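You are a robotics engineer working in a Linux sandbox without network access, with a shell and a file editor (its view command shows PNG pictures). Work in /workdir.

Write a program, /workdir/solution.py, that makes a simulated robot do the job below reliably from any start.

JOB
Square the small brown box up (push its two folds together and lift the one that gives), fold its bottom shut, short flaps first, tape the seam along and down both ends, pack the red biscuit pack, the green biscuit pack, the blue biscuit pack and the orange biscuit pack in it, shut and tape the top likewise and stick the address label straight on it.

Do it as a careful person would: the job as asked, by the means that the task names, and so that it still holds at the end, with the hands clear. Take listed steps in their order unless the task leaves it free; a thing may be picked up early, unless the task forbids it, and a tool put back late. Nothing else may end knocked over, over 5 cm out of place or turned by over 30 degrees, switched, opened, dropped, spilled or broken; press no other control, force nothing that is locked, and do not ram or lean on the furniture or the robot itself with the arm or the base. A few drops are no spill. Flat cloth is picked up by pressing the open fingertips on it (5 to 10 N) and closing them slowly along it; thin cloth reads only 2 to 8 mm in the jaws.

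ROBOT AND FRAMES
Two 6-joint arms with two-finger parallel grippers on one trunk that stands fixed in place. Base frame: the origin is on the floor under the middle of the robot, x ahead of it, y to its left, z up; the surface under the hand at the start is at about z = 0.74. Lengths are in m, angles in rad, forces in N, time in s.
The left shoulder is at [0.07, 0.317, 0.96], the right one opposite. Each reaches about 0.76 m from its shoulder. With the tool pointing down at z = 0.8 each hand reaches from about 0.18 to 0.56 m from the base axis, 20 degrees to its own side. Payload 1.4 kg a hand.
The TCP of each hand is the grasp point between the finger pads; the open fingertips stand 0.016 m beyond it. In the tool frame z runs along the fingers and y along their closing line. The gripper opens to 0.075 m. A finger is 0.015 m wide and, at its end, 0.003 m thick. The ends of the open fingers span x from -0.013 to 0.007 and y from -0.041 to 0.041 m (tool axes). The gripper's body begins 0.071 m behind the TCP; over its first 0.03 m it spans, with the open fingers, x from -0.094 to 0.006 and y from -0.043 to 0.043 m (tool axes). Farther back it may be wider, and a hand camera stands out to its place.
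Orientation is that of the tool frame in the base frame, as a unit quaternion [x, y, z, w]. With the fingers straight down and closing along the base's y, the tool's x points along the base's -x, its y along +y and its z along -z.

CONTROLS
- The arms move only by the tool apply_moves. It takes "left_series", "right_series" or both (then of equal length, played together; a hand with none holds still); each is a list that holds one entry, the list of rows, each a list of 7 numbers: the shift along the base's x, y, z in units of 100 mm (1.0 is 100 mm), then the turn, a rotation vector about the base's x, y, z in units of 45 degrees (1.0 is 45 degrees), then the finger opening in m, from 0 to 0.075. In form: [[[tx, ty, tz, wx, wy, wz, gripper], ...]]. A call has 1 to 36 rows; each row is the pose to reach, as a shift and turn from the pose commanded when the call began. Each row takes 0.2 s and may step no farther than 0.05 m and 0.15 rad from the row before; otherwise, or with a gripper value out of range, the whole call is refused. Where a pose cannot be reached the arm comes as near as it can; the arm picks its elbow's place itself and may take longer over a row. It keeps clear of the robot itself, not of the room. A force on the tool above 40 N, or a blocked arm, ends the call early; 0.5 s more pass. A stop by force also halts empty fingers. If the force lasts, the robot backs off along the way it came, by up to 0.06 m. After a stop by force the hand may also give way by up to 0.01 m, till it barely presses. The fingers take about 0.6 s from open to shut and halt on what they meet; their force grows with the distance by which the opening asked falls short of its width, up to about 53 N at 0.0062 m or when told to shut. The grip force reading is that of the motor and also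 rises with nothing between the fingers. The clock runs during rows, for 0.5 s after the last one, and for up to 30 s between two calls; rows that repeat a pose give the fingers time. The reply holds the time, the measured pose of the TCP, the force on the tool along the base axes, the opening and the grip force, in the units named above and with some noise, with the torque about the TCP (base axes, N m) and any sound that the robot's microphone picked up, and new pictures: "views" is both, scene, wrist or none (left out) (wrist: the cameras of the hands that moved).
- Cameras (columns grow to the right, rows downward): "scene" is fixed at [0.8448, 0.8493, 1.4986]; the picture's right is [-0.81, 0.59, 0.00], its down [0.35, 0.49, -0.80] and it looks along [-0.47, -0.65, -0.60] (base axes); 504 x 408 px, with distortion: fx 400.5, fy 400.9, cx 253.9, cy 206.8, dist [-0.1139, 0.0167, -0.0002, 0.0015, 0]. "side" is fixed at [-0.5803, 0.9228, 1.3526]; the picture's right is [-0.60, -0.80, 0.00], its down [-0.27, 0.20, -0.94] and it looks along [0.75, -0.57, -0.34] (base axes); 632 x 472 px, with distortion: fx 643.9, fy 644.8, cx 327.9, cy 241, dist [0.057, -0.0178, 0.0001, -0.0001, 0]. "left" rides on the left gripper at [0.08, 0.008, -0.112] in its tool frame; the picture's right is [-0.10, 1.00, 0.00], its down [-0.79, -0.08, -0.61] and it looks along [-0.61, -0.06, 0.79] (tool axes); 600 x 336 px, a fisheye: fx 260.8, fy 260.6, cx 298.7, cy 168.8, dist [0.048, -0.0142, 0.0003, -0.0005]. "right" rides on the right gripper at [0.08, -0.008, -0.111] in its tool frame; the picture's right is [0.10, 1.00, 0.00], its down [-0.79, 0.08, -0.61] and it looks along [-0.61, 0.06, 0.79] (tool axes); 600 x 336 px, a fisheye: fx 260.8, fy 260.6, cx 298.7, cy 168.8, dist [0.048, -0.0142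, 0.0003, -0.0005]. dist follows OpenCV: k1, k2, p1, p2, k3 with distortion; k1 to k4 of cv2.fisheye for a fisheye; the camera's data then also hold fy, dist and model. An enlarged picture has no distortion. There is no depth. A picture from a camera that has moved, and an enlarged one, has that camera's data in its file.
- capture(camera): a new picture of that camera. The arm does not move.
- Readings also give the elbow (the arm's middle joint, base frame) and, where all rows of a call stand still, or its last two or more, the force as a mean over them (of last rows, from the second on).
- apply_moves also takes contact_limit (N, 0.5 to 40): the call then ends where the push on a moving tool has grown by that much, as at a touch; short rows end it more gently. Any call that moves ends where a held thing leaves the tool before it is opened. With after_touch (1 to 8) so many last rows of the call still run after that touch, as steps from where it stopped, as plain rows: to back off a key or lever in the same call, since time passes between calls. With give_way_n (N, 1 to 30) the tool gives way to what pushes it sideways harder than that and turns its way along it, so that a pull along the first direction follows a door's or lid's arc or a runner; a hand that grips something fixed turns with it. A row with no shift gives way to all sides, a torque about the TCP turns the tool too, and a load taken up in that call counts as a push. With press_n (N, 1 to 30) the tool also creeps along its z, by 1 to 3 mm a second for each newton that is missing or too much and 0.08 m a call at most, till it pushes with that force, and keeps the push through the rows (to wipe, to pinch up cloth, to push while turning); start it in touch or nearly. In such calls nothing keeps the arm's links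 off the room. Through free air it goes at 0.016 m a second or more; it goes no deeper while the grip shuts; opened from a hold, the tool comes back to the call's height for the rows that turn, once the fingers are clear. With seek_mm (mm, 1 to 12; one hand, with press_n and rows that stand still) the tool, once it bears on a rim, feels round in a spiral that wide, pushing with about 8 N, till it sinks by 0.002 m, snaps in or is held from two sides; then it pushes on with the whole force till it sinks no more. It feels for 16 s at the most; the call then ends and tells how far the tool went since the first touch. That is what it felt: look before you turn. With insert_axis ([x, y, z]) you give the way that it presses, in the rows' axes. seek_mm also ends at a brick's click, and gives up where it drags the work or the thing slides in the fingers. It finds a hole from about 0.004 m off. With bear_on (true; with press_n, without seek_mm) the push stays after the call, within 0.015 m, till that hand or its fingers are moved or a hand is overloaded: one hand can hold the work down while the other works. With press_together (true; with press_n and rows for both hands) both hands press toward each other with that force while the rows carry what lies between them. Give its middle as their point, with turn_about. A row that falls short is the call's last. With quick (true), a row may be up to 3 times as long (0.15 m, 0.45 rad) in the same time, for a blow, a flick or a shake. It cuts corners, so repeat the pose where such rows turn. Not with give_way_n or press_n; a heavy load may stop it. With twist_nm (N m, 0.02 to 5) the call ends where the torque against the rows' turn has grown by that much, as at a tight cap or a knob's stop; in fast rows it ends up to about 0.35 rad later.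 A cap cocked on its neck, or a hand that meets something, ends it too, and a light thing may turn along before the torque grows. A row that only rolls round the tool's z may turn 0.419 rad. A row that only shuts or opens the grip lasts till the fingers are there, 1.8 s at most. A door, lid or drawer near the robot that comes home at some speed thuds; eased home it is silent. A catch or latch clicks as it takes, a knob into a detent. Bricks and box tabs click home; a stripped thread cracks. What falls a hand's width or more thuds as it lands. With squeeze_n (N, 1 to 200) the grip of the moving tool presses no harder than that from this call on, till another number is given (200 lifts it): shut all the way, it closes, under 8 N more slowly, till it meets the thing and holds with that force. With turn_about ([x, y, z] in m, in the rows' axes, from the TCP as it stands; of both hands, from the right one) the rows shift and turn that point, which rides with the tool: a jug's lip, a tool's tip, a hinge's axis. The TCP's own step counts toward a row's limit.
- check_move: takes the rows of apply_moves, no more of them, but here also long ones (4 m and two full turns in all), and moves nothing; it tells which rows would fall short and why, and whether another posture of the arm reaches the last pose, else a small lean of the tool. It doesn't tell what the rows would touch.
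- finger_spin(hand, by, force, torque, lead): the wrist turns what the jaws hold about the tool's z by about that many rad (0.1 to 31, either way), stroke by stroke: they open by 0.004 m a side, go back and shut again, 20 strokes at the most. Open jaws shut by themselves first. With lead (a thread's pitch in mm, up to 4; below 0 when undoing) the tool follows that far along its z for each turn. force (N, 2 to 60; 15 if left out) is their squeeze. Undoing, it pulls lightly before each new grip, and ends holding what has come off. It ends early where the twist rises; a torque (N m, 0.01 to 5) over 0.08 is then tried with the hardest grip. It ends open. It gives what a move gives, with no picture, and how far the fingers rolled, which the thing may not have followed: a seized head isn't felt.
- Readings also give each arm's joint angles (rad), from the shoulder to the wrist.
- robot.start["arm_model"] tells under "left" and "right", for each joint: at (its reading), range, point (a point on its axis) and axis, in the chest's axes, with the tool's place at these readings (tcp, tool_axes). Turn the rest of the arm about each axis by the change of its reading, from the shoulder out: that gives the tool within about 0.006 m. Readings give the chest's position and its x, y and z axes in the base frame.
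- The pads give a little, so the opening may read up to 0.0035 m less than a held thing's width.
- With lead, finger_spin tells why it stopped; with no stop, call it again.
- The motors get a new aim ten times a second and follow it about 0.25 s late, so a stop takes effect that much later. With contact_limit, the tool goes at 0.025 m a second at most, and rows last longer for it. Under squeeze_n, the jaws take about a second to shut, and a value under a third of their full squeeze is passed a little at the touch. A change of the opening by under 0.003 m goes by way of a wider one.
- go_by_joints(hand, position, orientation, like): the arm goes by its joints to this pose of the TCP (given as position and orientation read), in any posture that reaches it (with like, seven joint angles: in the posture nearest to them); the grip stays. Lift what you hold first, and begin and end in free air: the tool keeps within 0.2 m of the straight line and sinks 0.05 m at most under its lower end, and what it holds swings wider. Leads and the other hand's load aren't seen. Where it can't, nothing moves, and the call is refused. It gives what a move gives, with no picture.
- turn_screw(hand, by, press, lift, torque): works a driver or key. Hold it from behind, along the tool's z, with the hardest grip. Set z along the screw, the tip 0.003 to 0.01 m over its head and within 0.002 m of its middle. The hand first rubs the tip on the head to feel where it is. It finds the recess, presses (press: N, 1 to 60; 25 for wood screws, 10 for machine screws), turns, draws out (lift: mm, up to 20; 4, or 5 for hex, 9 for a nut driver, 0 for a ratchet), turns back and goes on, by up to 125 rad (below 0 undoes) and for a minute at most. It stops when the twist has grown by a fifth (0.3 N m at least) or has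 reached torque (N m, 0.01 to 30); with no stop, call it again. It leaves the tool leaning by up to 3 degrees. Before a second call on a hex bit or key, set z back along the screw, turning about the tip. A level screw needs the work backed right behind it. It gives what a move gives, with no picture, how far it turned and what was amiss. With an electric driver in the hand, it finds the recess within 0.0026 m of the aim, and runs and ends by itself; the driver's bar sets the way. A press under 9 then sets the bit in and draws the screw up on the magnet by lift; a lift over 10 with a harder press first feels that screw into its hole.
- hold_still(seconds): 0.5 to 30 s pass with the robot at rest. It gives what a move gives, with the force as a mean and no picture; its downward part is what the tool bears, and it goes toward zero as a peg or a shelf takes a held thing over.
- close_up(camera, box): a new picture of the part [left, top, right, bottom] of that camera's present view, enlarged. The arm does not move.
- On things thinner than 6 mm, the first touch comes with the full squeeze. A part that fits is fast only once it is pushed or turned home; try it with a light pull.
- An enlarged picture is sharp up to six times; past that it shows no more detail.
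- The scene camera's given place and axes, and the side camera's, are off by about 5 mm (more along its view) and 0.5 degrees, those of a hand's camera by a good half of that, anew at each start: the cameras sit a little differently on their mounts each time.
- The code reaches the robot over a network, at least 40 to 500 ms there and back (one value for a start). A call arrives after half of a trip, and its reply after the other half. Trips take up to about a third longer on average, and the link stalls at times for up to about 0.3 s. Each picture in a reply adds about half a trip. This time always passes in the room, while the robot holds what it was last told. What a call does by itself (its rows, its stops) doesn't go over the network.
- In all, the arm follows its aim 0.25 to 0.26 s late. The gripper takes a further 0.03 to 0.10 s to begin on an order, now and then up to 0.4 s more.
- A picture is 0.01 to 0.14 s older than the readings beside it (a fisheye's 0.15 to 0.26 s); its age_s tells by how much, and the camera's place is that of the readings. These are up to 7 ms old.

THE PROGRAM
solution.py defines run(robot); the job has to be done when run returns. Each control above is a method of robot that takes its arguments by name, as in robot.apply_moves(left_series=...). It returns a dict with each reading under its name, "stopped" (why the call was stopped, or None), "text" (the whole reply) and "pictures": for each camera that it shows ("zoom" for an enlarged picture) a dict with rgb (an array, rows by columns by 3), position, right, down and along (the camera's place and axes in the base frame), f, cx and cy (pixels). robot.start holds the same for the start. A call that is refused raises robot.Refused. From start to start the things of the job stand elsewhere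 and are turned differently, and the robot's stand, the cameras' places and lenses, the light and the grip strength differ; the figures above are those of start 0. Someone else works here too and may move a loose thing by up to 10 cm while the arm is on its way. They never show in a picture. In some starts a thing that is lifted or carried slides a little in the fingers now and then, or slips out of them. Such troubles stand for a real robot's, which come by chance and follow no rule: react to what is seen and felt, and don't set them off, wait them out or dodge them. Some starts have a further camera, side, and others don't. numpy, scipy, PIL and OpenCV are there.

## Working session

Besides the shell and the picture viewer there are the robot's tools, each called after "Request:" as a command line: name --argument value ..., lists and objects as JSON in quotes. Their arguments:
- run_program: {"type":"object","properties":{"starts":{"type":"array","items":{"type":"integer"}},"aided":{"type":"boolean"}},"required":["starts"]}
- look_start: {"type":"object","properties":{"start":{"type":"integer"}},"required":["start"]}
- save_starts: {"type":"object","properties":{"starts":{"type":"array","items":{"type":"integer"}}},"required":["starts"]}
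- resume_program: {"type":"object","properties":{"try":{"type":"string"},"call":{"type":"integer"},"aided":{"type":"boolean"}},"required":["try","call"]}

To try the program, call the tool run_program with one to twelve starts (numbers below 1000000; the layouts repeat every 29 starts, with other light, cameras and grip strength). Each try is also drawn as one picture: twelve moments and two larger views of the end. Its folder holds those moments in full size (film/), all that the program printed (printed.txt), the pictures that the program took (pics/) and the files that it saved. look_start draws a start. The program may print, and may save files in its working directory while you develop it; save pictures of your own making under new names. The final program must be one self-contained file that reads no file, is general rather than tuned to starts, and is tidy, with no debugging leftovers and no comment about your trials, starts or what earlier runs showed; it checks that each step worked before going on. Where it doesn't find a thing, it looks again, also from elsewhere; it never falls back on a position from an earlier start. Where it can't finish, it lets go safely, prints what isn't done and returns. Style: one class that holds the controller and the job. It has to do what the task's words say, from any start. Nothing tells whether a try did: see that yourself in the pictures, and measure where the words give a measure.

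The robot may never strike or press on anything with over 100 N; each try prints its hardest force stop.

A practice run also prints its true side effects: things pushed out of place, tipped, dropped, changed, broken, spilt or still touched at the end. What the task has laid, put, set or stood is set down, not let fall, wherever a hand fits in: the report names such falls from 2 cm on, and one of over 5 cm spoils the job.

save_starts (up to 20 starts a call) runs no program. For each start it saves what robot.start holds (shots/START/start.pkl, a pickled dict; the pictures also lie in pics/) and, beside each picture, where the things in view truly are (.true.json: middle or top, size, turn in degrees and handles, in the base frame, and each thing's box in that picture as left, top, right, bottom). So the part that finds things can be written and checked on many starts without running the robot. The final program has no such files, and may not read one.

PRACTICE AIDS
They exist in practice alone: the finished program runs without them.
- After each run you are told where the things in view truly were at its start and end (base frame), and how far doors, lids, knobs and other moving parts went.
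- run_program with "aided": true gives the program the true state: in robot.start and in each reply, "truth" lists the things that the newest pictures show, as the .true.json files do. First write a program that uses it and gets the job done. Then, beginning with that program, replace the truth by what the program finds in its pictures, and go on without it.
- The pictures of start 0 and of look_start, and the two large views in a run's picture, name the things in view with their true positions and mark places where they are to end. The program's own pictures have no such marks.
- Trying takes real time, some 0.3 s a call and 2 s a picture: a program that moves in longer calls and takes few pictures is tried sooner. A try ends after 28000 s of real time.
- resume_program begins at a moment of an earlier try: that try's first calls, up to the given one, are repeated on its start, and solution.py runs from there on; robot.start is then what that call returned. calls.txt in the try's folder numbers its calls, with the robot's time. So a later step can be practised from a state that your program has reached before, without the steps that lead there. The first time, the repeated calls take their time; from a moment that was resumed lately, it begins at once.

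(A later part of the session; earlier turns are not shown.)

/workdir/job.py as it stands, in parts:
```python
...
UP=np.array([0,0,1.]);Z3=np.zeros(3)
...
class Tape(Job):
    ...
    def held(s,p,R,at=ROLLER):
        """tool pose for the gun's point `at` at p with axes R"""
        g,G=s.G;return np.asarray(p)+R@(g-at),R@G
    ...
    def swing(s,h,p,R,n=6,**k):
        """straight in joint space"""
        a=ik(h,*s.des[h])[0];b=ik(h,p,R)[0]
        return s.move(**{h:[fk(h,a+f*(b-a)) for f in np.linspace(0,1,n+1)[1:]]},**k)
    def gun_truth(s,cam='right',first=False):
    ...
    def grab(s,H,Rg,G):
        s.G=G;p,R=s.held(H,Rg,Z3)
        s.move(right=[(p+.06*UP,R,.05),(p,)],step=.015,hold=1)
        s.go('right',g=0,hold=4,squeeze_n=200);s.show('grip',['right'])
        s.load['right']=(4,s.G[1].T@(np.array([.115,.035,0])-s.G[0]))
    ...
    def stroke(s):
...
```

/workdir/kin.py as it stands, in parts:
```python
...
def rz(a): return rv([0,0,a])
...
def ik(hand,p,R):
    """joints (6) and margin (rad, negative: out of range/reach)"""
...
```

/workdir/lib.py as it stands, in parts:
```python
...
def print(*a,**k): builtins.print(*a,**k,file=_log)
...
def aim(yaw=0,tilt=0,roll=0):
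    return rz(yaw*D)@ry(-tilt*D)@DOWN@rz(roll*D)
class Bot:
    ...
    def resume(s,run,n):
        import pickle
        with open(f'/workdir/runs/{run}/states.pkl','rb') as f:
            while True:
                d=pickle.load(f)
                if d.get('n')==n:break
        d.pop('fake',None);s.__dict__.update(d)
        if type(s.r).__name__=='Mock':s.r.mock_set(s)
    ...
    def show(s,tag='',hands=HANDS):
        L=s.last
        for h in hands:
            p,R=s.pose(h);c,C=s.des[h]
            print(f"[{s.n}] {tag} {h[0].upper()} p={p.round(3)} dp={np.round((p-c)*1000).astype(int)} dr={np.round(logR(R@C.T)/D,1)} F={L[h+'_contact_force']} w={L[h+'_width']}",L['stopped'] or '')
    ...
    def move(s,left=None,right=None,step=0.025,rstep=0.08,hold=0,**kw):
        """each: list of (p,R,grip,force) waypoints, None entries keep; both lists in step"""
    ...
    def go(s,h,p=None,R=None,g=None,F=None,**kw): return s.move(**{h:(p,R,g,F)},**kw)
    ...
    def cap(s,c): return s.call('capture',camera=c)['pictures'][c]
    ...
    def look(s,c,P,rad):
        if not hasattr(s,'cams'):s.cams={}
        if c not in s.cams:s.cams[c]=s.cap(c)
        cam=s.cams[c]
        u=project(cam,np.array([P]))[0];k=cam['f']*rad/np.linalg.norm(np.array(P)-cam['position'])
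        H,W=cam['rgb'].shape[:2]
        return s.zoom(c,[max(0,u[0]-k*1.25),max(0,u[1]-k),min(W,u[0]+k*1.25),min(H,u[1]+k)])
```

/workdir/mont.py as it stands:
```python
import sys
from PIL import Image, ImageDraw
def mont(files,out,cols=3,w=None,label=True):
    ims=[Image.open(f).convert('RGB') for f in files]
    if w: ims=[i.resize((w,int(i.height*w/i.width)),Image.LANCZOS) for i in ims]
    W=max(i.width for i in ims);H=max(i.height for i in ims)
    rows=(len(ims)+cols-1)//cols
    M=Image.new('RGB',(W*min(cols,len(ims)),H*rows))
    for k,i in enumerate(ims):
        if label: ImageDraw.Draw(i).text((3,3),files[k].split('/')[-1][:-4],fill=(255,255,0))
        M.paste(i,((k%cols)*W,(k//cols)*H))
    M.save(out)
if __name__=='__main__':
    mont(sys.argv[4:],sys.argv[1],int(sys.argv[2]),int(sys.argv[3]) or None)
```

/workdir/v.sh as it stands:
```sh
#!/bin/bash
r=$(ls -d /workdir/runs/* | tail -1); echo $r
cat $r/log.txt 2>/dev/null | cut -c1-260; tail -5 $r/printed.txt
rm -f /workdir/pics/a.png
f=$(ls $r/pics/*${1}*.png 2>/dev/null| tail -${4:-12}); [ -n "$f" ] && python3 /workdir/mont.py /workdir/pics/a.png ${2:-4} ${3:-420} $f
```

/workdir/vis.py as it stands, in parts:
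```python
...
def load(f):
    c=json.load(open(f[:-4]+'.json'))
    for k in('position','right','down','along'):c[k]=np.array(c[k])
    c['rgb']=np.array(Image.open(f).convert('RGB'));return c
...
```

```bash
cd /workdir; ./v.sh zoom 4 420 18 | grep -v ": c=\["
```

```text
/workdir/runs/051_start3
[421] ready want -35 -50 92 (0, 0) got [-31. -63.  -4.] e [-3.  9.  3.]
[422] ready want -35 -50 92 (0, 0) got [-37. -50.   2.] e [-2.  9.  2.]
[423] near want -14 -52 92 (0, 0) got [-14. -52.   0.] e [-2.  8.  2.]
[424] touch want -12 -52 92 (1.5, 0) got [-11. -53.   0.] e [-2.  9.  1.]
  TEXT ['heard: rip']
[425] wall want -11 -44 92 (5, 0) got [ -7. -45.  -0.] e [-2. 10.  1.]
  TEXT ['heard: snap, rip']
[426] wall want -11 -30 92 (5, 0) got [ -7. -31.  -1.] e [-2. 10.  2.]
[427] wall want -11 -16 92 (5, 0) got [ -7. -20.  -1.] e [-2. 13.  3.]
  TEXT ['heard: rip']
[428] wall want -11 -6 92 (5, 0) got [-7. -7. -1.] e [-2. 14.  4.]
[429] ease want -11 -2 92 (0, 0) got [-13.   0.   1.] e [-2. 12.  3.]
[430] up want -15 24 92 (0, 0) got [-15.  24.   1.] e [-2. 12.  2.]
[436] over want 13 24 90 (0, 0) got [ 9. 27. -0.] e [ 1. 10.  2.]
[440] near want 14 16 90 (0, 0) got [10. 22.  3.] e [ 3. 10. -0.]
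[441] touch want 15 14 90 (0, -1.5) got [12. 20.  2.] e [ 5. 10. -1.]
  TEXT ['heard: rip']
[442] top want 24 20 90 (0, -5) got [23. 20. -3.] e [ 6. 10.  0.]
  TEXT ['heard: rip']
[443] top want 39 20 90 (0, -5) got [41. 20. -5.] e [ 5. 10.  4.]
[447]  want 41 20 90 (0, -8) got [43. 18. -4.] e [ 5. 10.  7.]
[450]  L p=[0.459 0.15  0.889] dp=[ 4  2 -2] dr=[ 0.9 -1.4  0.5] F=[-7.1, -1.4, 0.1] w=0.0 
[450]  R p=[0.538 0.017 1.044] dp=[  3  -5 -14] dr=[-1.   1.4 -1.4] F=[-5.1, -3.7, 0.7] w=0.0219 
[454]  L p=[0.473 0.12  0.849] dp=[ 0  2 -2] dr=[0.6 0.4 0.9] F=[2.2, 2.5, 13.9] w=0.0 
[454]  R p=[0.538 0.017 1.045] dp=[  3  -5 -13] dr=[-1.   1.3 -1.5] F=[-3.3, -3.9, 0.1] w=0.0219 
  TEXT ['heard: rip']
[455] top want 69 20 85 (0, -5) got [67. 20. -1.] e [ 6. 10.  7.]
  TEXT ['heard: rip, rip']
[456] top want 99 20 80 (0, -5) got [99. 20.  1.] e [ 6. 10.  7.]
  TEXT ['heard: rip, rip']
[457] top want 139 20 65 (0, -5) got [140.  19.  -2.] e [ 5. 10.  8.]
  TEXT ['heard: rip, rip']
[458] top want 179 20 50 (0, -5) got [181.  17.  -3.] e [ 4. 10. 10.]
  TEXT ['heard: rip']
[459] top want 204 20 42 (0, -5) got [203.  18.  -2.] e [ 5. 10. 11.]
[460] top want 217 20 42 (0, -5) got [219.  17.   0.] e [ 3. 10. 11.]
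[461] ease want 219 20 42 (0, 0) got [217.  21.   1.] e [ 4. 10. 10.]
[462] out want 248 23 42 (0, 0) got [253.  29.   7.] e [1. 6. 6.]
[463] out want 248 23 42 (0, 0) got [250.  26.   5.] e [-1.  4.  2.]
[467] round want 246 -8 42 (0, 0) got [248.  -9.   0.] e [-2.  5.  2.]
[471] near want 240 -9 42 (0, 0) got [240.  -6.   2.] e [-2.  2.  0.]
[472] touch want 238 -10 42 (-1.5, 0) got [240.  -6.   2.] e [-2. -0. -1.]
  TEXT ['heard: rip']
[473] down want 240 -20 42 (-5, 0) got [238. -18.   0.] e [-2. -1. -2.]
  TEXT ['heard: rip']
[474] down want 240 -35 42 (-5, 0) got [238. -34.  -1.] e [-2. -2. -1.]
  TEXT ['heard: snap, rip']
[475] down want 240 -48 42 (-5, 0) got [238. -48.  -1.] e [-2. -2. -0.]
  TEXT ['heard: rip']
[479] cut want 240 -50 52 (-4.5, 0) got [236. -54.  -1.] e [-2.  0.  0.]
  TEXT ['heard: snap']
[480] cut want 240 -50 60 (-4.5, 0) got [238. -48.   1.] e [-2. -1. -1.]
[484] ease want 240 -50 60 (0, 0) got [242. -52.   1.] e [-2. -1. -1.]
[485] off want 280 -48 60 (0, 0) got [278. -52.  -2.] e [-2. -1. -1.]
grip [ 0.0376  0.0132 -0.008 ] [ 0.1 -0.2  5.1] len 0.0951
[497] parked R p=[ 0.369 -0.384  0.839] dp=[ 3 -2  0] dr=[-0.8 -0.4 -0.6] F=[-1.6, -0.3, -2.6] w=0.05 
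(array([ 0.365, -0.419,  0.777]), array([0.007, 0.095, 0.   ]), array([[ 0.3289, -0.9444,  0.    ],
       [ 0.9444,  0.3289,  0.    ],
       [ 0.    ,  0.    ,  1.    ]]))
```

View /workdir/pics/a.png

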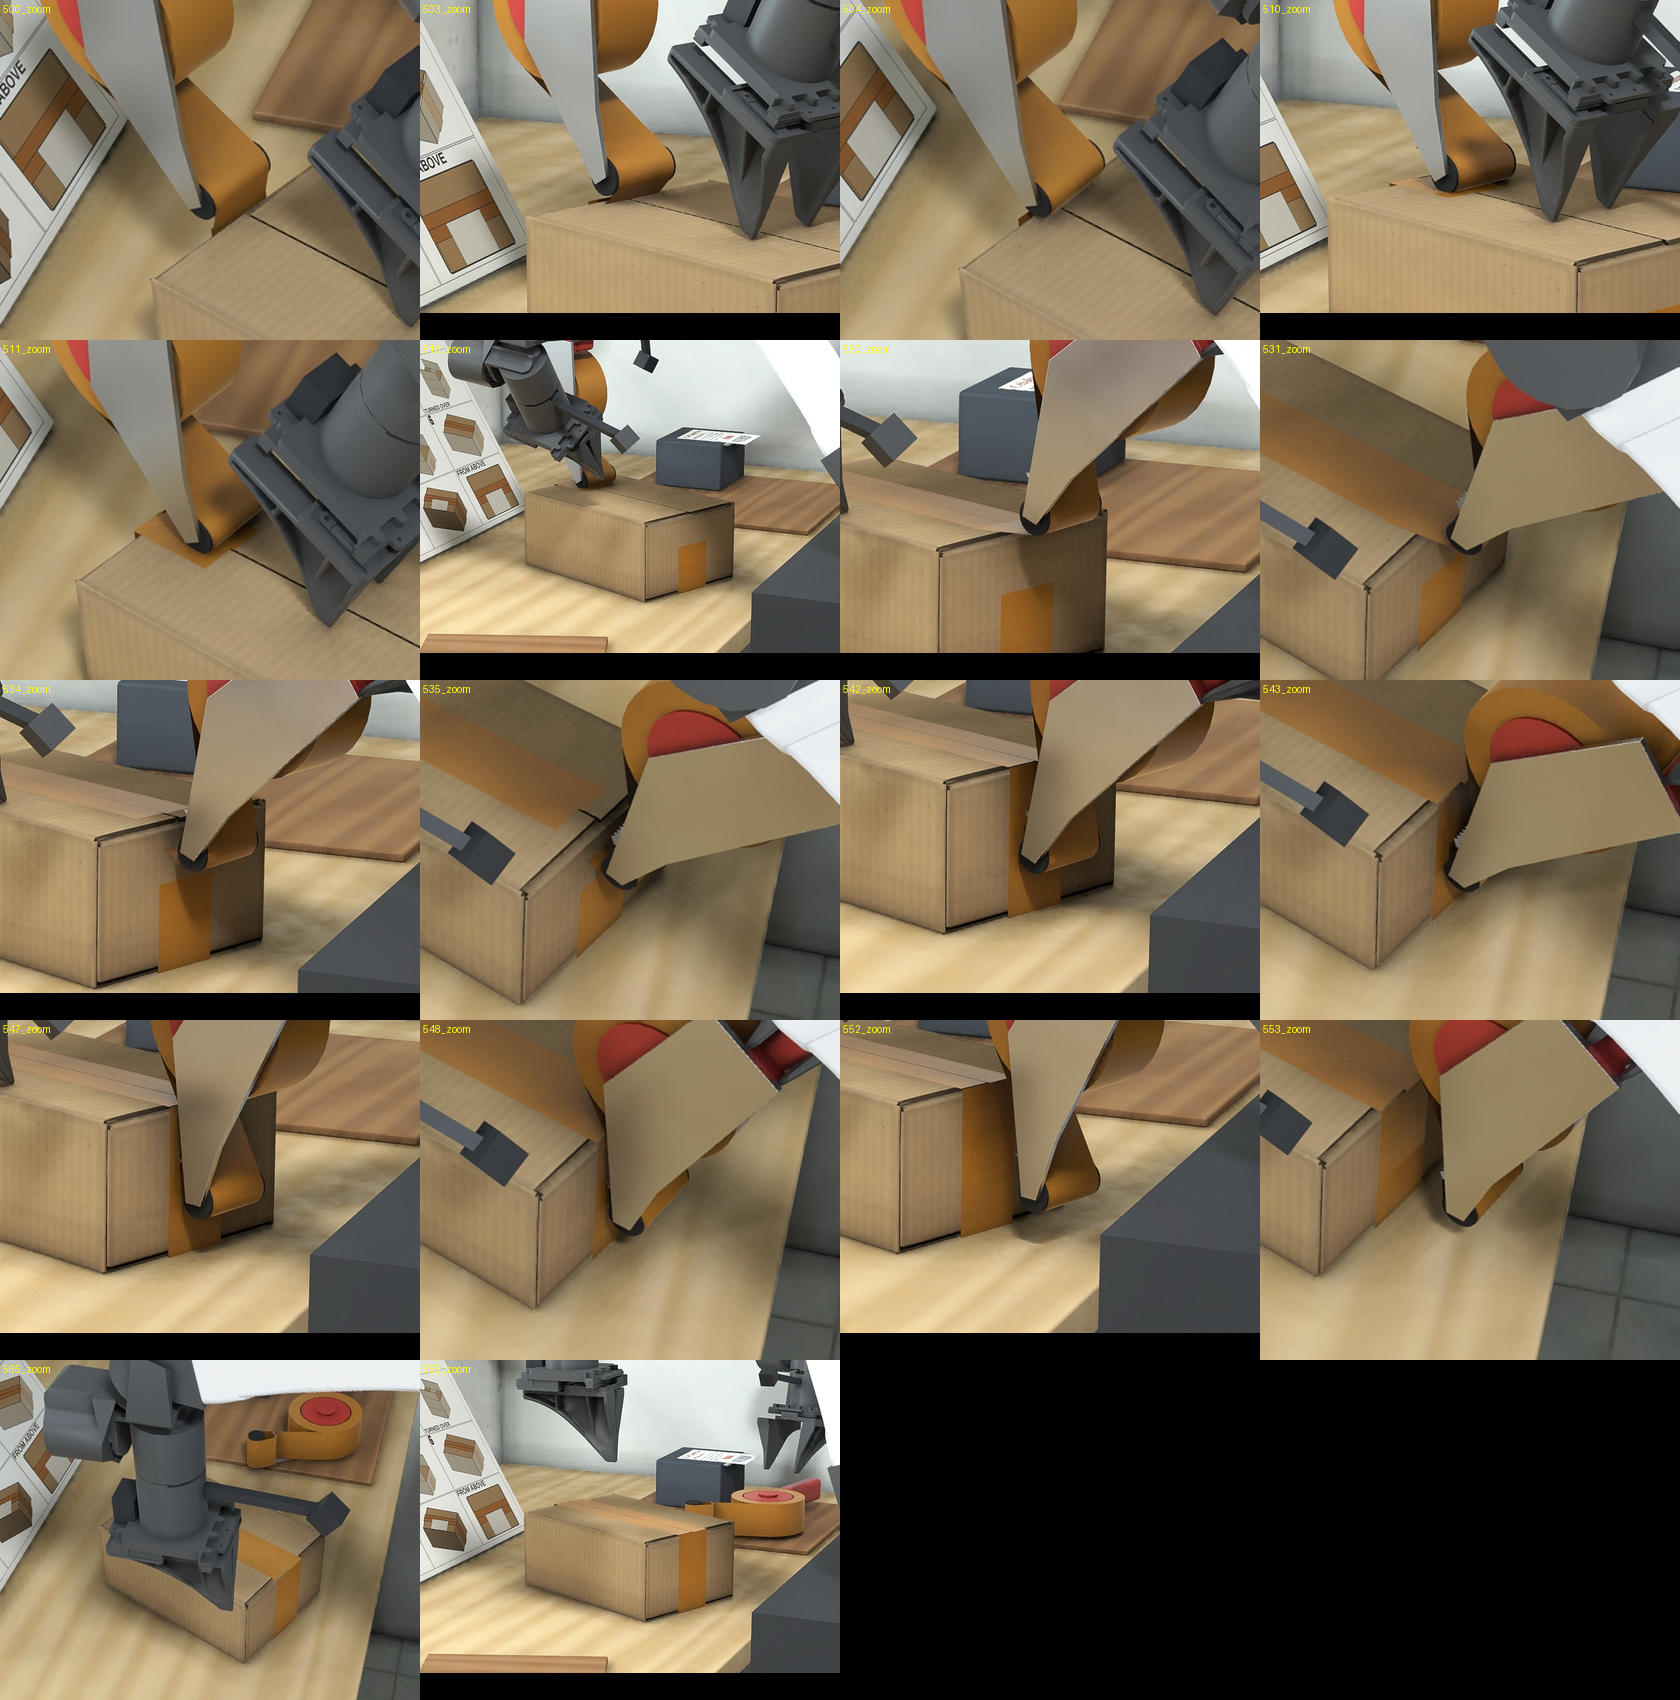

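```bash
cd /workdir
tail -3 runs/051_start3/calls.txt
cat >> job.py <<'E'
    def home_gun(s):
        P,c,Rp=s.gun_truth() if type(s.r).__name__!='Mock' else (s.park[0],0,s.park[1]);H,Rg=s.home
        s.G=(np.array([.035,0,-.006]),aim(0,15));p,R=s.held(P,Rp,Z3);s.swing('right',p+.07*UP,R,rstep=.14);s.grab(P,Rp,s.G)
        a=np.arctan2(Rp[1,0],Rp[0,0]);b=np.arctan2(Rg[1,0],Rg[0,0])
        s.move(right=[s.held(P+f*(H-P)+z*UP,rz(a+f*(b-a)),Z3) for f,z in((0,.03),(.5,.035),(1,.03),(1,0))],step=.015)
        s.load['right']=None;s.go('right',hold=1);s.go('right',g=.05,hold=2);s.go('right',s.des['right'][0]+.09*UP);print(s.gun_truth()[0])
E
cat > solution.py <<'E'
import sys,os
sys.path.insert(0,'/workdir')
from job import *
def run(robot):
    s=Tape(robot,3);s.resume('051_start3',501)
    s.home_gun()
    s.swing('right',[.40,-.435,.86],aim(0,45));s.cap('right');L=np.array([.5,-.435,.823]);print(s.T.get('address label'),s.T.get('label feeder'))
    s.look('right',L,.09);s.cams.pop('right');s.look('scene',L,.08);s.look('side',L,.08)
E
python3 mock.py 3
```

```text
499 718.5 s apply_moves
500 718.7 s close_up
501 718.9 s close_up
mock ok, time 20
```

Request:
resume_program --try "051_start3" --call 501 --aided true

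```text
start 3: the program ran to its end; ended at 743 s after 18 calls; force stops 0; side effects: none; picture: runs/052_start3/film.png
truly, at the start (base frame, m): small brown box middle [0.419, 0.136, 0.742], turned -91.0 degrees; red biscuit pack middle [0.389, 0.399, 0.767], turned 106.0 degrees; small brown box inside top [0.376, 0.136, 0.818], turned -91.0 degrees; green biscuit pack middle [0.478, 0.433, 0.767], turned 109.0 degrees; blue biscuit pack middle [0.338, 0.533, 0.767], turned 112.0 degrees; orange biscuit pack middle [0.427, 0.567, 0.767], turned 115.0 degrees; address label middle [0.5, -0.435, 0.823], turned -90.0 degrees; small brown box back bottom flap middle [0.331, -0.014, 0.751], turned to 0.0 degrees (shut 90.0, open 0.0); small brown box front bottom flap middle [0.332, 0.136, 0.742], turned to 0.1 degrees (shut 90.0, open 0.0); small brown box left bottom flap middle [0.336, 0.171, 0.748], turned to 0.0 degrees (shut 90.0, open 0.0); small brown box back wall middle [0.417, -0.014, 0.751], turned to 178.0 degrees (shut 90.0, open 0.0); small brown box left wall middle [0.419, 0.171, 0.748], turned to 2.0 degrees (shut 90.0, open 0.0); small brown box back top flap middle [0.504, -0.015, 0.751], turned to 0.0 degrees (shut 90.0, open 0.0); small brown box front top flap middle [0.505, 0.135, 0.742], turned to 0.1 degrees (shut 90.0, open 0.0); small brown box left top flap middle [0.501, 0.17, 0.748], turned to 0.0 degrees (shut 90.0, open 0.0); pack board middle [0.408, 0.483, 0.744], turned 21.0 degrees
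truly, at the end (base frame, m): small brown box middle [0.483, 0.124, 0.79], turned -23.0 degrees; small brown box inside top [0.453, 0.053, 0.748], turned -23.0 degrees; orange biscuit pack middle [0.499, 0.013, 0.766], turned -22.0 degrees; address label middle [0.5, -0.435, 0.823], turned -90.0 degrees; tape board middle [0.455, -0.355, 0.744], turned -90.0 degrees; label feeder middle [0.526, -0.435, 0.785], turned -90.0 degrees; red tape gun middle [0.455, -0.275, 0.777], turned -1.0 degrees; small brown box left top flap middle [0.384, 0.082, 0.834], turned to 90.0 degrees (shut 90.0, open 0.0); small brown box front top flap middle [0.468, 0.089, 0.838], turned to 90.3 degrees (shut 90.0, open 0.0); small brown box left wall middle [0.349, 0.097, 0.79], turned to 91.0 degrees (shut 90.0, open 0.0); pack board middle [0.408, 0.483, 0.744], turned 21.0 degrees; small brown box back top flap middle [0.435, 0.018, 0.838], turned to 89.9 degrees (shut 90.0, open 0.0); small brown box back wall middle [0.421, -0.017, 0.79], turned to 89.0 degrees (shut 90.0, open 0.0); small brown box back bottom flap middle [0.435, 0.018, 0.742], turned to 90.0 degrees (shut 90.0, open 0.0); small brown box right wall middle [0.555, 0.01, 0.79], turned to 91.0 degrees (shut 90.0, open 0.0)
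truly, parts that move: small brown box back bottom flap turns from 90 (shut) to 0 (open) degrees: 0 at the start, 0 to 90 on the way, 90 at the end; small brown box front bottom flap turns from 90 (shut) to 0 (open) degrees: 0.1 at the start, 0.1 to 90 on the way, 90 at the end; small brown box left bottom flap turns from 90 (shut) to 0 (open) degrees: 0 at the start, 0 to 89.7 on the way, 89.7 at the end; small brown box back wall turns from 90 (shut) to 0 (open) degrees: 178 at the start, 89 to 178 on the way, 89 at the end; small brown box left wall turns from 90 (shut) to 0 (open) degrees: 2 at the start, 2 to 91 on the way, 91 at the end; small brown box back top flap turns from 90 (shut) to 0 (open) degrees: 0 at the start, 0 to 90.3 on the way, 89.9 at the end; small brown box front top flap turns from 90 (shut) to 0 (open) degrees: 0.1 at the start, 0.1 to 90.3 on the way, 90.3 at the end; small brown box left top flap turns from 90 (shut) to 0 (open) degrees: 0 at the start, 0 to 90 on the way, 90 at the end
```

```bash
cd /workdir; ./v.sh '' 2 800 4; tail -2 runs/052_start3/calls.txt; python3 - <<'E'
import json,glob
for n in range(12):
    T={}
    for f in glob.glob(f'/workdir/shots/{n}/pics/*.true.json'):
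        T.update({t['name']:t for t in json.load(open(f))['things']})
    print(n,[(k,T[k].get('centre'),T[k].get('yaw')) for k in('address label','label feeder','red tape gun','tape board') if k in T])
E
```

```text
/workdir/runs/052_start3
[506] grip R p=[ 0.377 -0.383  0.769] dp=[ 0  3 -2] dr=[ 0.4 -0.3  1. ] F=[-1.9, -1.4, 5.0] w=0.0219 
[ 0.361 -0.291  0.777]
{'name': 'address label', 'centre': [0.5, -0.435, 0.823], 'size': [0.076, 0.114, 0.0], 'yaw': -90.0, 'tilt': 0, 'foot_top_z': [0.822, 0.824]} {'name': 'label feeder', 'centre': [0.526, -0.435, 0.785], 'size': [0.12, 0.118, 0.075], 'yaw': -90.0, 'tilt': 0, 'foo
518 742.3 s capture
519 742.5 s close_up
0 [('address label', [0.495, -0.437, 0.823], -89.0)]
1 [('address label', [0.5, -0.485, 0.823], -90.0)]
2 [('address label', [0.549, -0.392, 0.823], -98.0), ('red tape gun', [0.524, -0.225, 0.777], -3.0)]
3 [('address label', [0.5, -0.435, 0.823], -90.0)]
4 [('address label', [0.534, -0.34, 0.823], -91.0), ('red tape gun', [0.492, -0.177, 0.777], 4.0)]
5 [('address label', [0.55, -0.439, 0.823], -93.0)]
6 [('address label', [0.535, -0.385, 0.823], -88.0), ('red tape gun', [0.482, -0.224, 0.777], 7.0)]
7 [('address label', [0.496, -0.378, 0.823], -88.0), ('red tape gun', [0.445, -0.217, 0.777], 7.0)]
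8 [('address label', [0.523, -0.432, 0.823], -89.0), ('label feeder', [0.549, -0.432, 0.785], -89.0), ('red tape gun', [0.475, -0.271, 0.777], 6.0), ('tape board', [0.477, -0.353, 0.744], -89.0)]
9 [('address label', [0.551, -0.531, 0.823], -88.0), ('label feeder', [0.577, -0.53, 0.785], -88.0), ('red tape gun', [0.498, -0.371, 0.777], 7.0), ('tape board', [0.503, -0.453, 0.744], -88.0)]
10 [('address label', [0.503, -0.435, 0.823], -90.0)]
11 [('address label', [0.575, -0.533, 0.823], -86.0)]
```

View /workdir/pics/a.png

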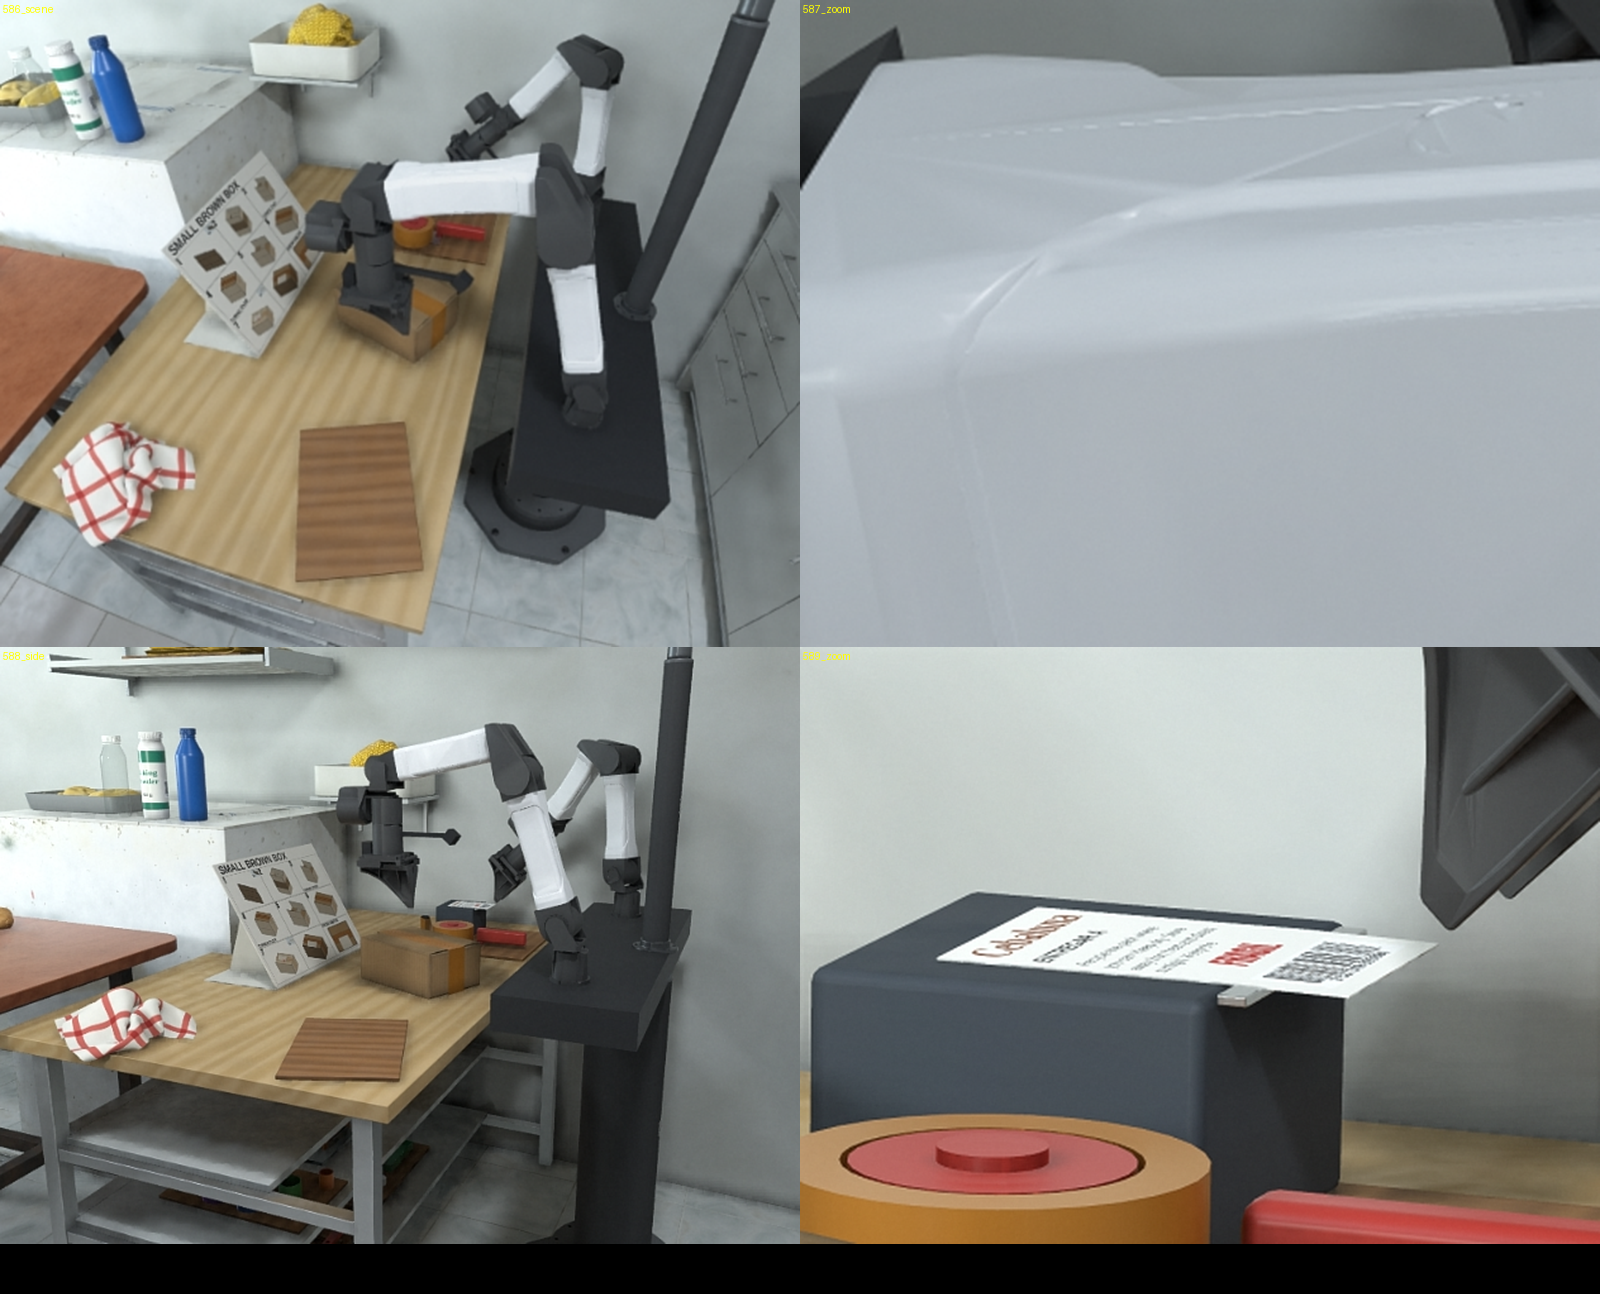

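```bash
cd /workdir; cat > /tmp/t.py <<'E'
import sys;sys.path.insert(0,'/workdir')
from kin import *
import body
np.set_printoptions(precision=2,suppress=True)
def Rl(head,pitch,s):
    z=rz(head*D)@[np.cos(pitch*D),0,-np.sin(pitch*D)];x=s*rz(head*D)@[0,1.,0];return np.column_stack([x,np.cross(z,x),z])
for L in ([.5,-.435,0],[.575,-.533,4],[.534,-.34,-1],[.549,-.392,-8],[.496,-.378,2]):
  for s in(1,-1):
    o=[]
    for pitch in(0,10,15,20,25,30,35):
        p=np.array([L[0]-.055,L[1],.823]);q,m=ik('right',p,Rl(L[2],pitch,s));o.append(round(m,2))
    print(L,s,o,(q/D).round())
print()
for c in([.45,.05],[.48,0],[.45,-.03]):
 for head in(-35,-25,-10,0,20,45):
  for s in(1,-1):
    o=[]
    for pitch in(15,25,35,45):
        p=np.array([*c,.85])+rz(head*D)@[-.055,-.03,0];q,m=ik('right',p,Rl(head,pitch,s));o.append(round(m,2))
    print(c,head,s,o,(q/D).round())
E
python3 /tmp/t.py
```

```text
[0.5, -0.435, 0] 1 [np.float64(-0.48), np.float64(-0.12), np.float64(0.08), np.float64(0.29), np.float64(0.49), np.float64(0.55), np.float64(0.6)] [-36.  27. 141. -37.  61.  68.]
[0.5, -0.435, 0] -1 [np.float64(-0.7), np.float64(-0.38), np.float64(-0.18), np.float64(0.03), np.float64(0.25), np.float64(0.3), np.float64(0.28)] [ -20.   24.  152.  -49.   74. -102.]
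[0.575, -0.533, 4] 1 [np.float64(0.04), np.float64(0.4), np.float64(0.58), np.float64(0.77), np.float64(0.82), np.float64(0.86), np.float64(0.92)] [-41.  44. 105. -14.  54.  60.]
[0.575, -0.533, 4] -1 [np.float64(-0.19), np.float64(0.15), np.float64(0.29), np.float64(0.23), np.float64(0.18), np.float64(0.13), np.float64(0.1)] [ -32.   36.  122.  -28.   61. -112.]
[0.534, -0.34, -1] 1 [np.float64(-0.56), np.float64(-0.25), np.float64(-0.07), np.float64(0.13), np.float64(0.33), np.float64(0.48), np.float64(0.53)] [-16.  27. 145. -46.  78.  81.]
[0.534, -0.34, -1] -1 [np.float64(-0.62), np.float64(-0.31), np.float64(-0.13), np.float64(0.07), np.float64(0.28), np.float64(0.44), np.float64(0.48)] [  1.  26. 148. -48.  92. -89.]
[0.549, -0.392, -8] 1 [np.float64(-0.46), np.float64(-0.16), np.float64(0.02), np.float64(0.2), np.float64(0.4), np.float64(0.57), np.float64(0.62)] [-22.  29. 140. -43.  79.  82.]
[0.549, -0.392, -8] -1 [np.float64(-0.51), np.float64(-0.21), np.float64(-0.03), np.float64(0.16), np.float64(0.35), np.float64(0.51), np.float64(0.51)] [ -6.  28. 142. -45.  92. -89.]
[0.496, -0.378, 2] 1 [np.float64(-0.63), np.float64(-0.28), np.float64(-0.08), np.float64(0.13), np.float64(0.35), np.float64(0.42), np.float64(0.46)] [-27.  24. 148. -44.  66.  72.]
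[0.496, -0.378, 2] -1 [np.float64(-0.81), np.float64(-0.5), np.float64(-0.3), np.float64(-0.08), np.float64(0.15), np.float64(0.28), np.float64(0.33)] [ -9.  22. 156. -53.  81. -96.]

[0.45, 0.05] -35 1 [np.float64(-0.37), np.float64(-0.64), np.float64(-0.8), np.float64(-0.91)] [  62.   48.   78.   61.  135. -170.]
[0.45, 0.05] -35 -1 [np.float64(-0.39), np.float64(-0.21), np.float64(-0.11), np.float64(-0.05)] [ 61.  81.  14.  91. 135.   8.]
[0.45, 0.05] -25 1 [np.float64(-0.99), np.float64(-1.08), np.float64(-1.02), np.float64(-0.97)] [ 60.  39.  95.  42. 135. 173.]
[0.45, 0.05] -25 -1 [np.float64(0.23), np.float64(0.39), np.float64(0.39), np.float64(0.37)] [ 61.  59.  57.  60. 135.  -5.]
[0.45, 0.05] -10 1 [np.float64(-0.19), np.float64(-0.39), np.float64(-0.48), np.float64(-0.52)] [ 56.  28. 114.  16. 130. 148.]
[0.45, 0.05] -10 -1 [np.float64(0.32), np.float64(0.47), np.float64(0.64), np.float64(0.81)] [ 61.  44.  86.  31. 132. -27.]
[0.45, 0.05] 0 1 [np.float64(0.1), np.float64(-0.08), np.float64(-0.18), np.float64(-0.24)] [ 52.  24. 123.   2. 124. 132.]
[0.45, 0.05] 0 -1 [np.float64(0.48), np.float64(0.59), np.float64(0.73), np.float64(0.88)] [ 59.  37. 100.  16. 127. -40.]
[0.45, 0.05] 20 1 [np.float64(0.16), np.float64(0.31), np.float64(0.26), np.float64(0.22)] [ 41.  21. 130. -14. 105. 105.]
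[0.45, 0.05] 20 -1 [np.float64(0.36), np.float64(0.75), np.float64(0.85), np.float64(0.93)] [ 54.  28. 118.  -6. 113. -65.]
[0.45, 0.05] 45 1 [np.float64(0.24), np.float64(0.61), np.float64(0.66), np.float64(0.69)] [ 29.  26. 123. -12.  79.  78.]
[0.45, 0.05] 45 -1 [np.float64(0.17), np.float64(0.47), np.float64(0.46), np.float64(0.46)] [ 43.  23. 127. -15.  88. -92.]
[0.48, 0] -35 1 [np.float64(-0.69), np.float64(-0.89), np.float64(-1.0), np.float64(-1.08)] [  55.   40.   92.   48.  135. -180.]
[0.48, 0] -35 -1 [np.float64(0.09), np.float64(0.23), np.float64(0.28), np.float64(0.29)] [ 55.  62.  52.  66. 135.   0.]
[0.48, 0] -25 1 [np.float64(-0.71), np.float64(-0.79), np.float64(-0.8), np.float64(-0.79)] [ 53.  32. 106.  30. 134. 163.]
[0.48, 0] -25 -1 [np.float64(0.24), np.float64(0.41), np.float64(0.59), np.float64(0.71)] [ 55.  50.  75.  46. 134. -14.]
[0.48, 0] -10 1 [np.float64(0.01), np.float64(-0.19), np.float64(-0.29), np.float64(-0.35)] [ 47.  24. 122.   6. 127. 138.]
[0.48, 0] -10 -1 [np.float64(0.41), np.float64(0.54), np.float64(0.69), np.float64(0.85)] [ 54.  38.  98.  21. 129. -35.]
[0.48, 0] 0 1 [np.float64(0.21), np.float64(0.07), np.float64(-0.03), np.float64(-0.08)] [ 42.  21. 128.  -6. 118. 123.]
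[0.48, 0] 0 -1 [np.float64(0.59), np.float64(0.69), np.float64(0.81), np.float64(0.95)] [ 52.  32. 109.   7. 124. -48.]
[0.48, 0] 20 1 [np.float64(0.11), np.float64(0.4), np.float64(0.37), np.float64(0.35)] [ 31.  20. 132. -16.  98.  98.]
[0.48, 0] 20 -1 [np.float64(0.25), np.float64(0.64), np.float64(0.75), np.float64(0.81)] [ 45.  25. 124. -11. 107. -72.]
[0.48, 0] 45 1 [np.float64(0.29), np.float64(0.67), np.float64(0.77), np.float64(0.81)] [ 20.  27. 120.  -9.  72.  72.]
[0.48, 0] 45 -1 [np.float64(0.15), np.float64(0.39), np.float64(0.36), np.float64(0.34)] [ 33.  22. 128. -15.  82. -98.]
[0.45, -0.03] -35 1 [np.float64(-0.59), np.float64(-0.83), np.float64(-0.96), np.float64(-1.05)] [  56.   33.  105.   44.  135. -178.]
[0.45, -0.03] -35 -1 [np.float64(0.25), np.float64(0.41), np.float64(0.52), np.float64(0.54)] [ 56.  50.  73.  57. 135.   1.]
[0.45, -0.03] -25 1 [np.float64(-0.82), np.float64(-0.85), np.float64(-0.84), np.float64(-0.81)] [ 54.  25. 118.  26. 134. 164.]
[0.45, -0.03] -25 -1 [np.float64(0.23), np.float64(0.41), np.float64(0.59), np.float64(0.76)] [ 56.  41.  90.  40. 134. -13.]
[0.45, -0.03] -10 1 [np.float64(-0.02), np.float64(-0.21), np.float64(-0.31), np.float64(-0.35)] [ 48.  17. 133.   3. 127. 138.]
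[0.45, -0.03] -10 -1 [np.float64(0.39), np.float64(0.52), np.float64(0.68), np.float64(0.84)] [ 55.  31. 110.  16. 130. -34.]
[0.45, -0.03] 0 1 [np.float64(0.18), np.float64(0.07), np.float64(-0.03), np.float64(-0.08)] [ 42.  14. 139.  -9. 118. 123.]
[0.45, -0.03] 0 -1 [np.float64(0.53), np.float64(0.67), np.float64(0.8), np.float64(0.94)] [ 53.  25. 121.   3. 124. -47.]
[0.45, -0.03] 20 1 [np.float64(-0.05), np.float64(0.34), np.float64(0.39), np.float64(0.37)] [ 29.  13. 142. -20.  96.  97.]
[0.45, -0.03] 20 -1 [np.float64(0.11), np.float64(0.47), np.float64(0.57), np.float64(0.7)] [ 45.  18. 135. -15. 107. -72.]
[0.45, -0.03] 45 1 [np.float64(0.19), np.float64(0.55), np.float64(0.65), np.float64(0.79)] [ 17.  21. 130. -12.  70.  69.]
[0.45, -0.03] 45 -1 [np.float64(0.01), np.float64(0.37), np.float64(0.34), np.float64(0.32)] [  31.   15.  139.  -18.   80. -100.]
```

```bash
cd /workdir; cat >> job.py <<'E'
    def level(s,tip,head,pitch):
        z=rz(head*D)@[np.cos(pitch*D),0,-np.sin(pitch*D)];x=rz(head*D)@[0,-1.,0];R=np.column_stack([x,np.cross(z,x),z])
        return np.asarray(tip)-.016*z-.002*x,R
    def peek(s,tag,P,r=.09):
        s.look('side',P,r);s.look('scene',P,r);s.cap('right');s.show(tag,['right'])
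        for c in('side','scene'):
            if 'address label' not in s.T:s.cap(c)
        print('   ',s.T.get('address label'))
    def take_label(s):
        t=s.T['address label'];c=np.array(t['centre']);hd=t['yaw']+90;u=rz(hd*D)[:,0];tip=c-.040*u-.002*UP
        s.grip['right']=.034;s.swing('right',*s.level(tip-.05*u+.04*UP,hd,32));s.move(right=[s.level(tip-.035*u,hd,28),s.level(tip,hd,28)],step=.008,hold=1);s.peek('at',c)
        s.go('right',g=0,hold=5,squeeze_n=20);s.peek('shut',c)
        s.move(right=[s.level(tip-.005*u+.015*UP,hd,28)],step=.005);s.peek('up',c)
        s.move(right=[s.level(tip-.01*u+.05*UP,hd,28)],step=.008);s.peek('up2',c)
        s.move(right=[s.level(tip-.01*u+.13*UP,hd,20)],step=.012);s.peek('up3',c+.08*UP)
E
cat > solution.py <<'E'
import sys,os
sys.path.insert(0,'/workdir')
from job import *
def run(robot):
    s=Tape(robot,3);s.resume('052_start3',519)
    s.swing('left',[.2,.6,.96],aim(0,0));s.cap('right')
    s.take_label()
E
python3 mock.py 3
```

```text
mock ok, time 19
```

Request:
resume_program --try "052_start3" --call 519 --aided true

```text
start 3: the program ran to its end; ended at 765 s after 20 calls; force stops 0; side effects: order label is still touched; picture: runs/053_start3/film.png
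truly, at the start (base frame, m): small brown box middle [0.419, 0.136, 0.742], turned -91.0 degrees; red biscuit pack middle [0.389, 0.399, 0.767], turned 106.0 degrees; small brown box inside top [0.376, 0.136, 0.818], turned -91.0 degrees; green biscuit pack middle [0.478, 0.433, 0.767], turned 109.0 degrees; blue biscuit pack middle [0.338, 0.533, 0.767], turned 112.0 degrees; orange biscuit pack middle [0.427, 0.567, 0.767], turned 115.0 degrees; address label middle [0.5, -0.435, 0.823], turned -90.0 degrees; small brown box back bottom flap middle [0.331, -0.014, 0.751], turned to 0.0 degrees (shut 90.0, open 0.0); small brown box front bottom flap middle [0.332, 0.136, 0.742], turned to 0.1 degrees (shut 90.0, open 0.0); small brown box left bottom flap middle [0.336, 0.171, 0.748], turned to 0.0 degrees (shut 90.0, open 0.0); small brown box back wall middle [0.417, -0.014, 0.751], turned to 178.0 degrees (shut 90.0, open 0.0); small brown box left wall middle [0.419, 0.171, 0.748], turned to 2.0 degrees (shut 90.0, open 0.0); small brown box back top flap middle [0.504, -0.015, 0.751], turned to 0.0 degrees (shut 90.0, open 0.0); small brown box front top flap middle [0.505, 0.135, 0.742], turned to 0.1 degrees (shut 90.0, open 0.0); small brown box left top flap middle [0.501, 0.17, 0.748], turned to 0.0 degrees (shut 90.0, open 0.0); pack board middle [0.408, 0.483, 0.744], turned 21.0 degrees
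truly, at the end (base frame, m): small brown box middle [0.483, 0.124, 0.79], turned -23.0 degrees; address label middle [0.484, -0.425, 0.847], turned -90.0 degrees; label feeder middle [0.498, -0.426, 0.785], turned -91.0 degrees; tape board middle [0.454, -0.355, 0.744], turned -90.0 degrees; red tape gun middle [0.454, -0.275, 0.777], turned -1.0 degrees; pack board middle [0.408, 0.483, 0.744], turned 21.0 degrees; small brown box back wall middle [0.421, -0.017, 0.79], turned to 89.0 degrees (shut 90.0, open 0.0); small brown box back top flap middle [0.435, 0.018, 0.838], turned to 89.9 degrees (shut 90.0, open 0.0)
truly, parts that move: small brown box back bottom flap turns from 90 (shut) to 0 (open) degrees: 0 at the start, 0 to 0 on the way, 0 at the end; small brown box front bottom flap turns from 90 (shut) to 0 (open) degrees: 0.1 at the start, 0.1 to 0.1 on the way, 0.1 at the end; small brown box left bottom flap turns from 90 (shut) to 0 (open) degrees: 0 at the start, 0 to 0 on the way, 0 at the end; small brown box back wall turns from 90 (shut) to 0 (open) degrees: 178 at the start, 89 to 178 on the way, 89 at the end; small brown box left wall turns from 90 (shut) to 0 (open) degrees: 2 at the start, 2 to 91 on the way, 91 at the end; small brown box back top flap turns from 90 (shut) to 0 (open) degrees: 0 at the start, 0 to 89.9 on the way, 89.9 at the end; small brown box front top flap turns from 90 (shut) to 0 (open) degrees: 0.1 at the start, 0.1 to 90.3 on the way, 90.3 at the end; small brown box left top flap turns from 90 (shut) to 0 (open) degrees: 0 at the start, 0 to 90 on the way, 90 at the end
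```

```bash
cd /workdir; ./v.sh '' 3 560 15
```

```text
/workdir/runs/053_start3
[528] at R p=[ 0.446 -0.436  0.829] dp=[ 0 -3  0] dr=[ 0.5  0.2 -1. ] F=[-4.2, -0.2, 4.3] w=0.0338 
    {'name': 'address label', 'centre': [0.5, -0.435, 0.823], 'size': [0.076, 0.114, 0.0], 'yaw': -90.0, 'tilt': 0, 'foot_top_z': [0.822, 0.824]}
[532] shut R p=[ 0.448 -0.436  0.831] dp=[ 3 -3  2] dr=[-0.4 -0.3 -0.8] F=[-4.8, -1.1, 2.9] w=0.0074 
    {'name': 'address label', 'centre': [0.501, -0.435, 0.828], 'size': [0.076, 0.114, 0.0], 'yaw': -90.0, 'tilt': 2, 'foot_top_z': [0.823, 0.832]}
[536] up R p=[ 0.439 -0.434  0.834] dp=[ -2  -1 -10] dr=[-0.2  1.8 -0.6] F=[8.5, -2.7, -12.9] w=0.0078 
    {'name': 'address label', 'centre': [0.492, -0.432, 0.828], 'size': [0.076, 0.114, 0.0], 'yaw': -90.0, 'tilt': 1, 'foot_top_z': [0.823, 0.833]}
  TEXT ['stopped in row 5 (right hand): the held thing left the tool; the commanded pose is now the measured one']
[537] STOP L p=[0.199 0.604 0.957] dp=[0 0 0] dr=[0. 0. 0.] F=[0.3, -0.1, 0.1] w=0.0 stopped in row 5 (right hand): the held thing left the tool; the commanded pose is now the measured one
[537] STOP R p=[ 0.428 -0.428  0.87 ] dp=[0 0 0] dr=[0. 0. 0.] F=[-0.6, 2.1, 0.5] w=0.0004 stopped in row 5 (right hand): the held thing left the tool; the commanded pose is now the measured one
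```

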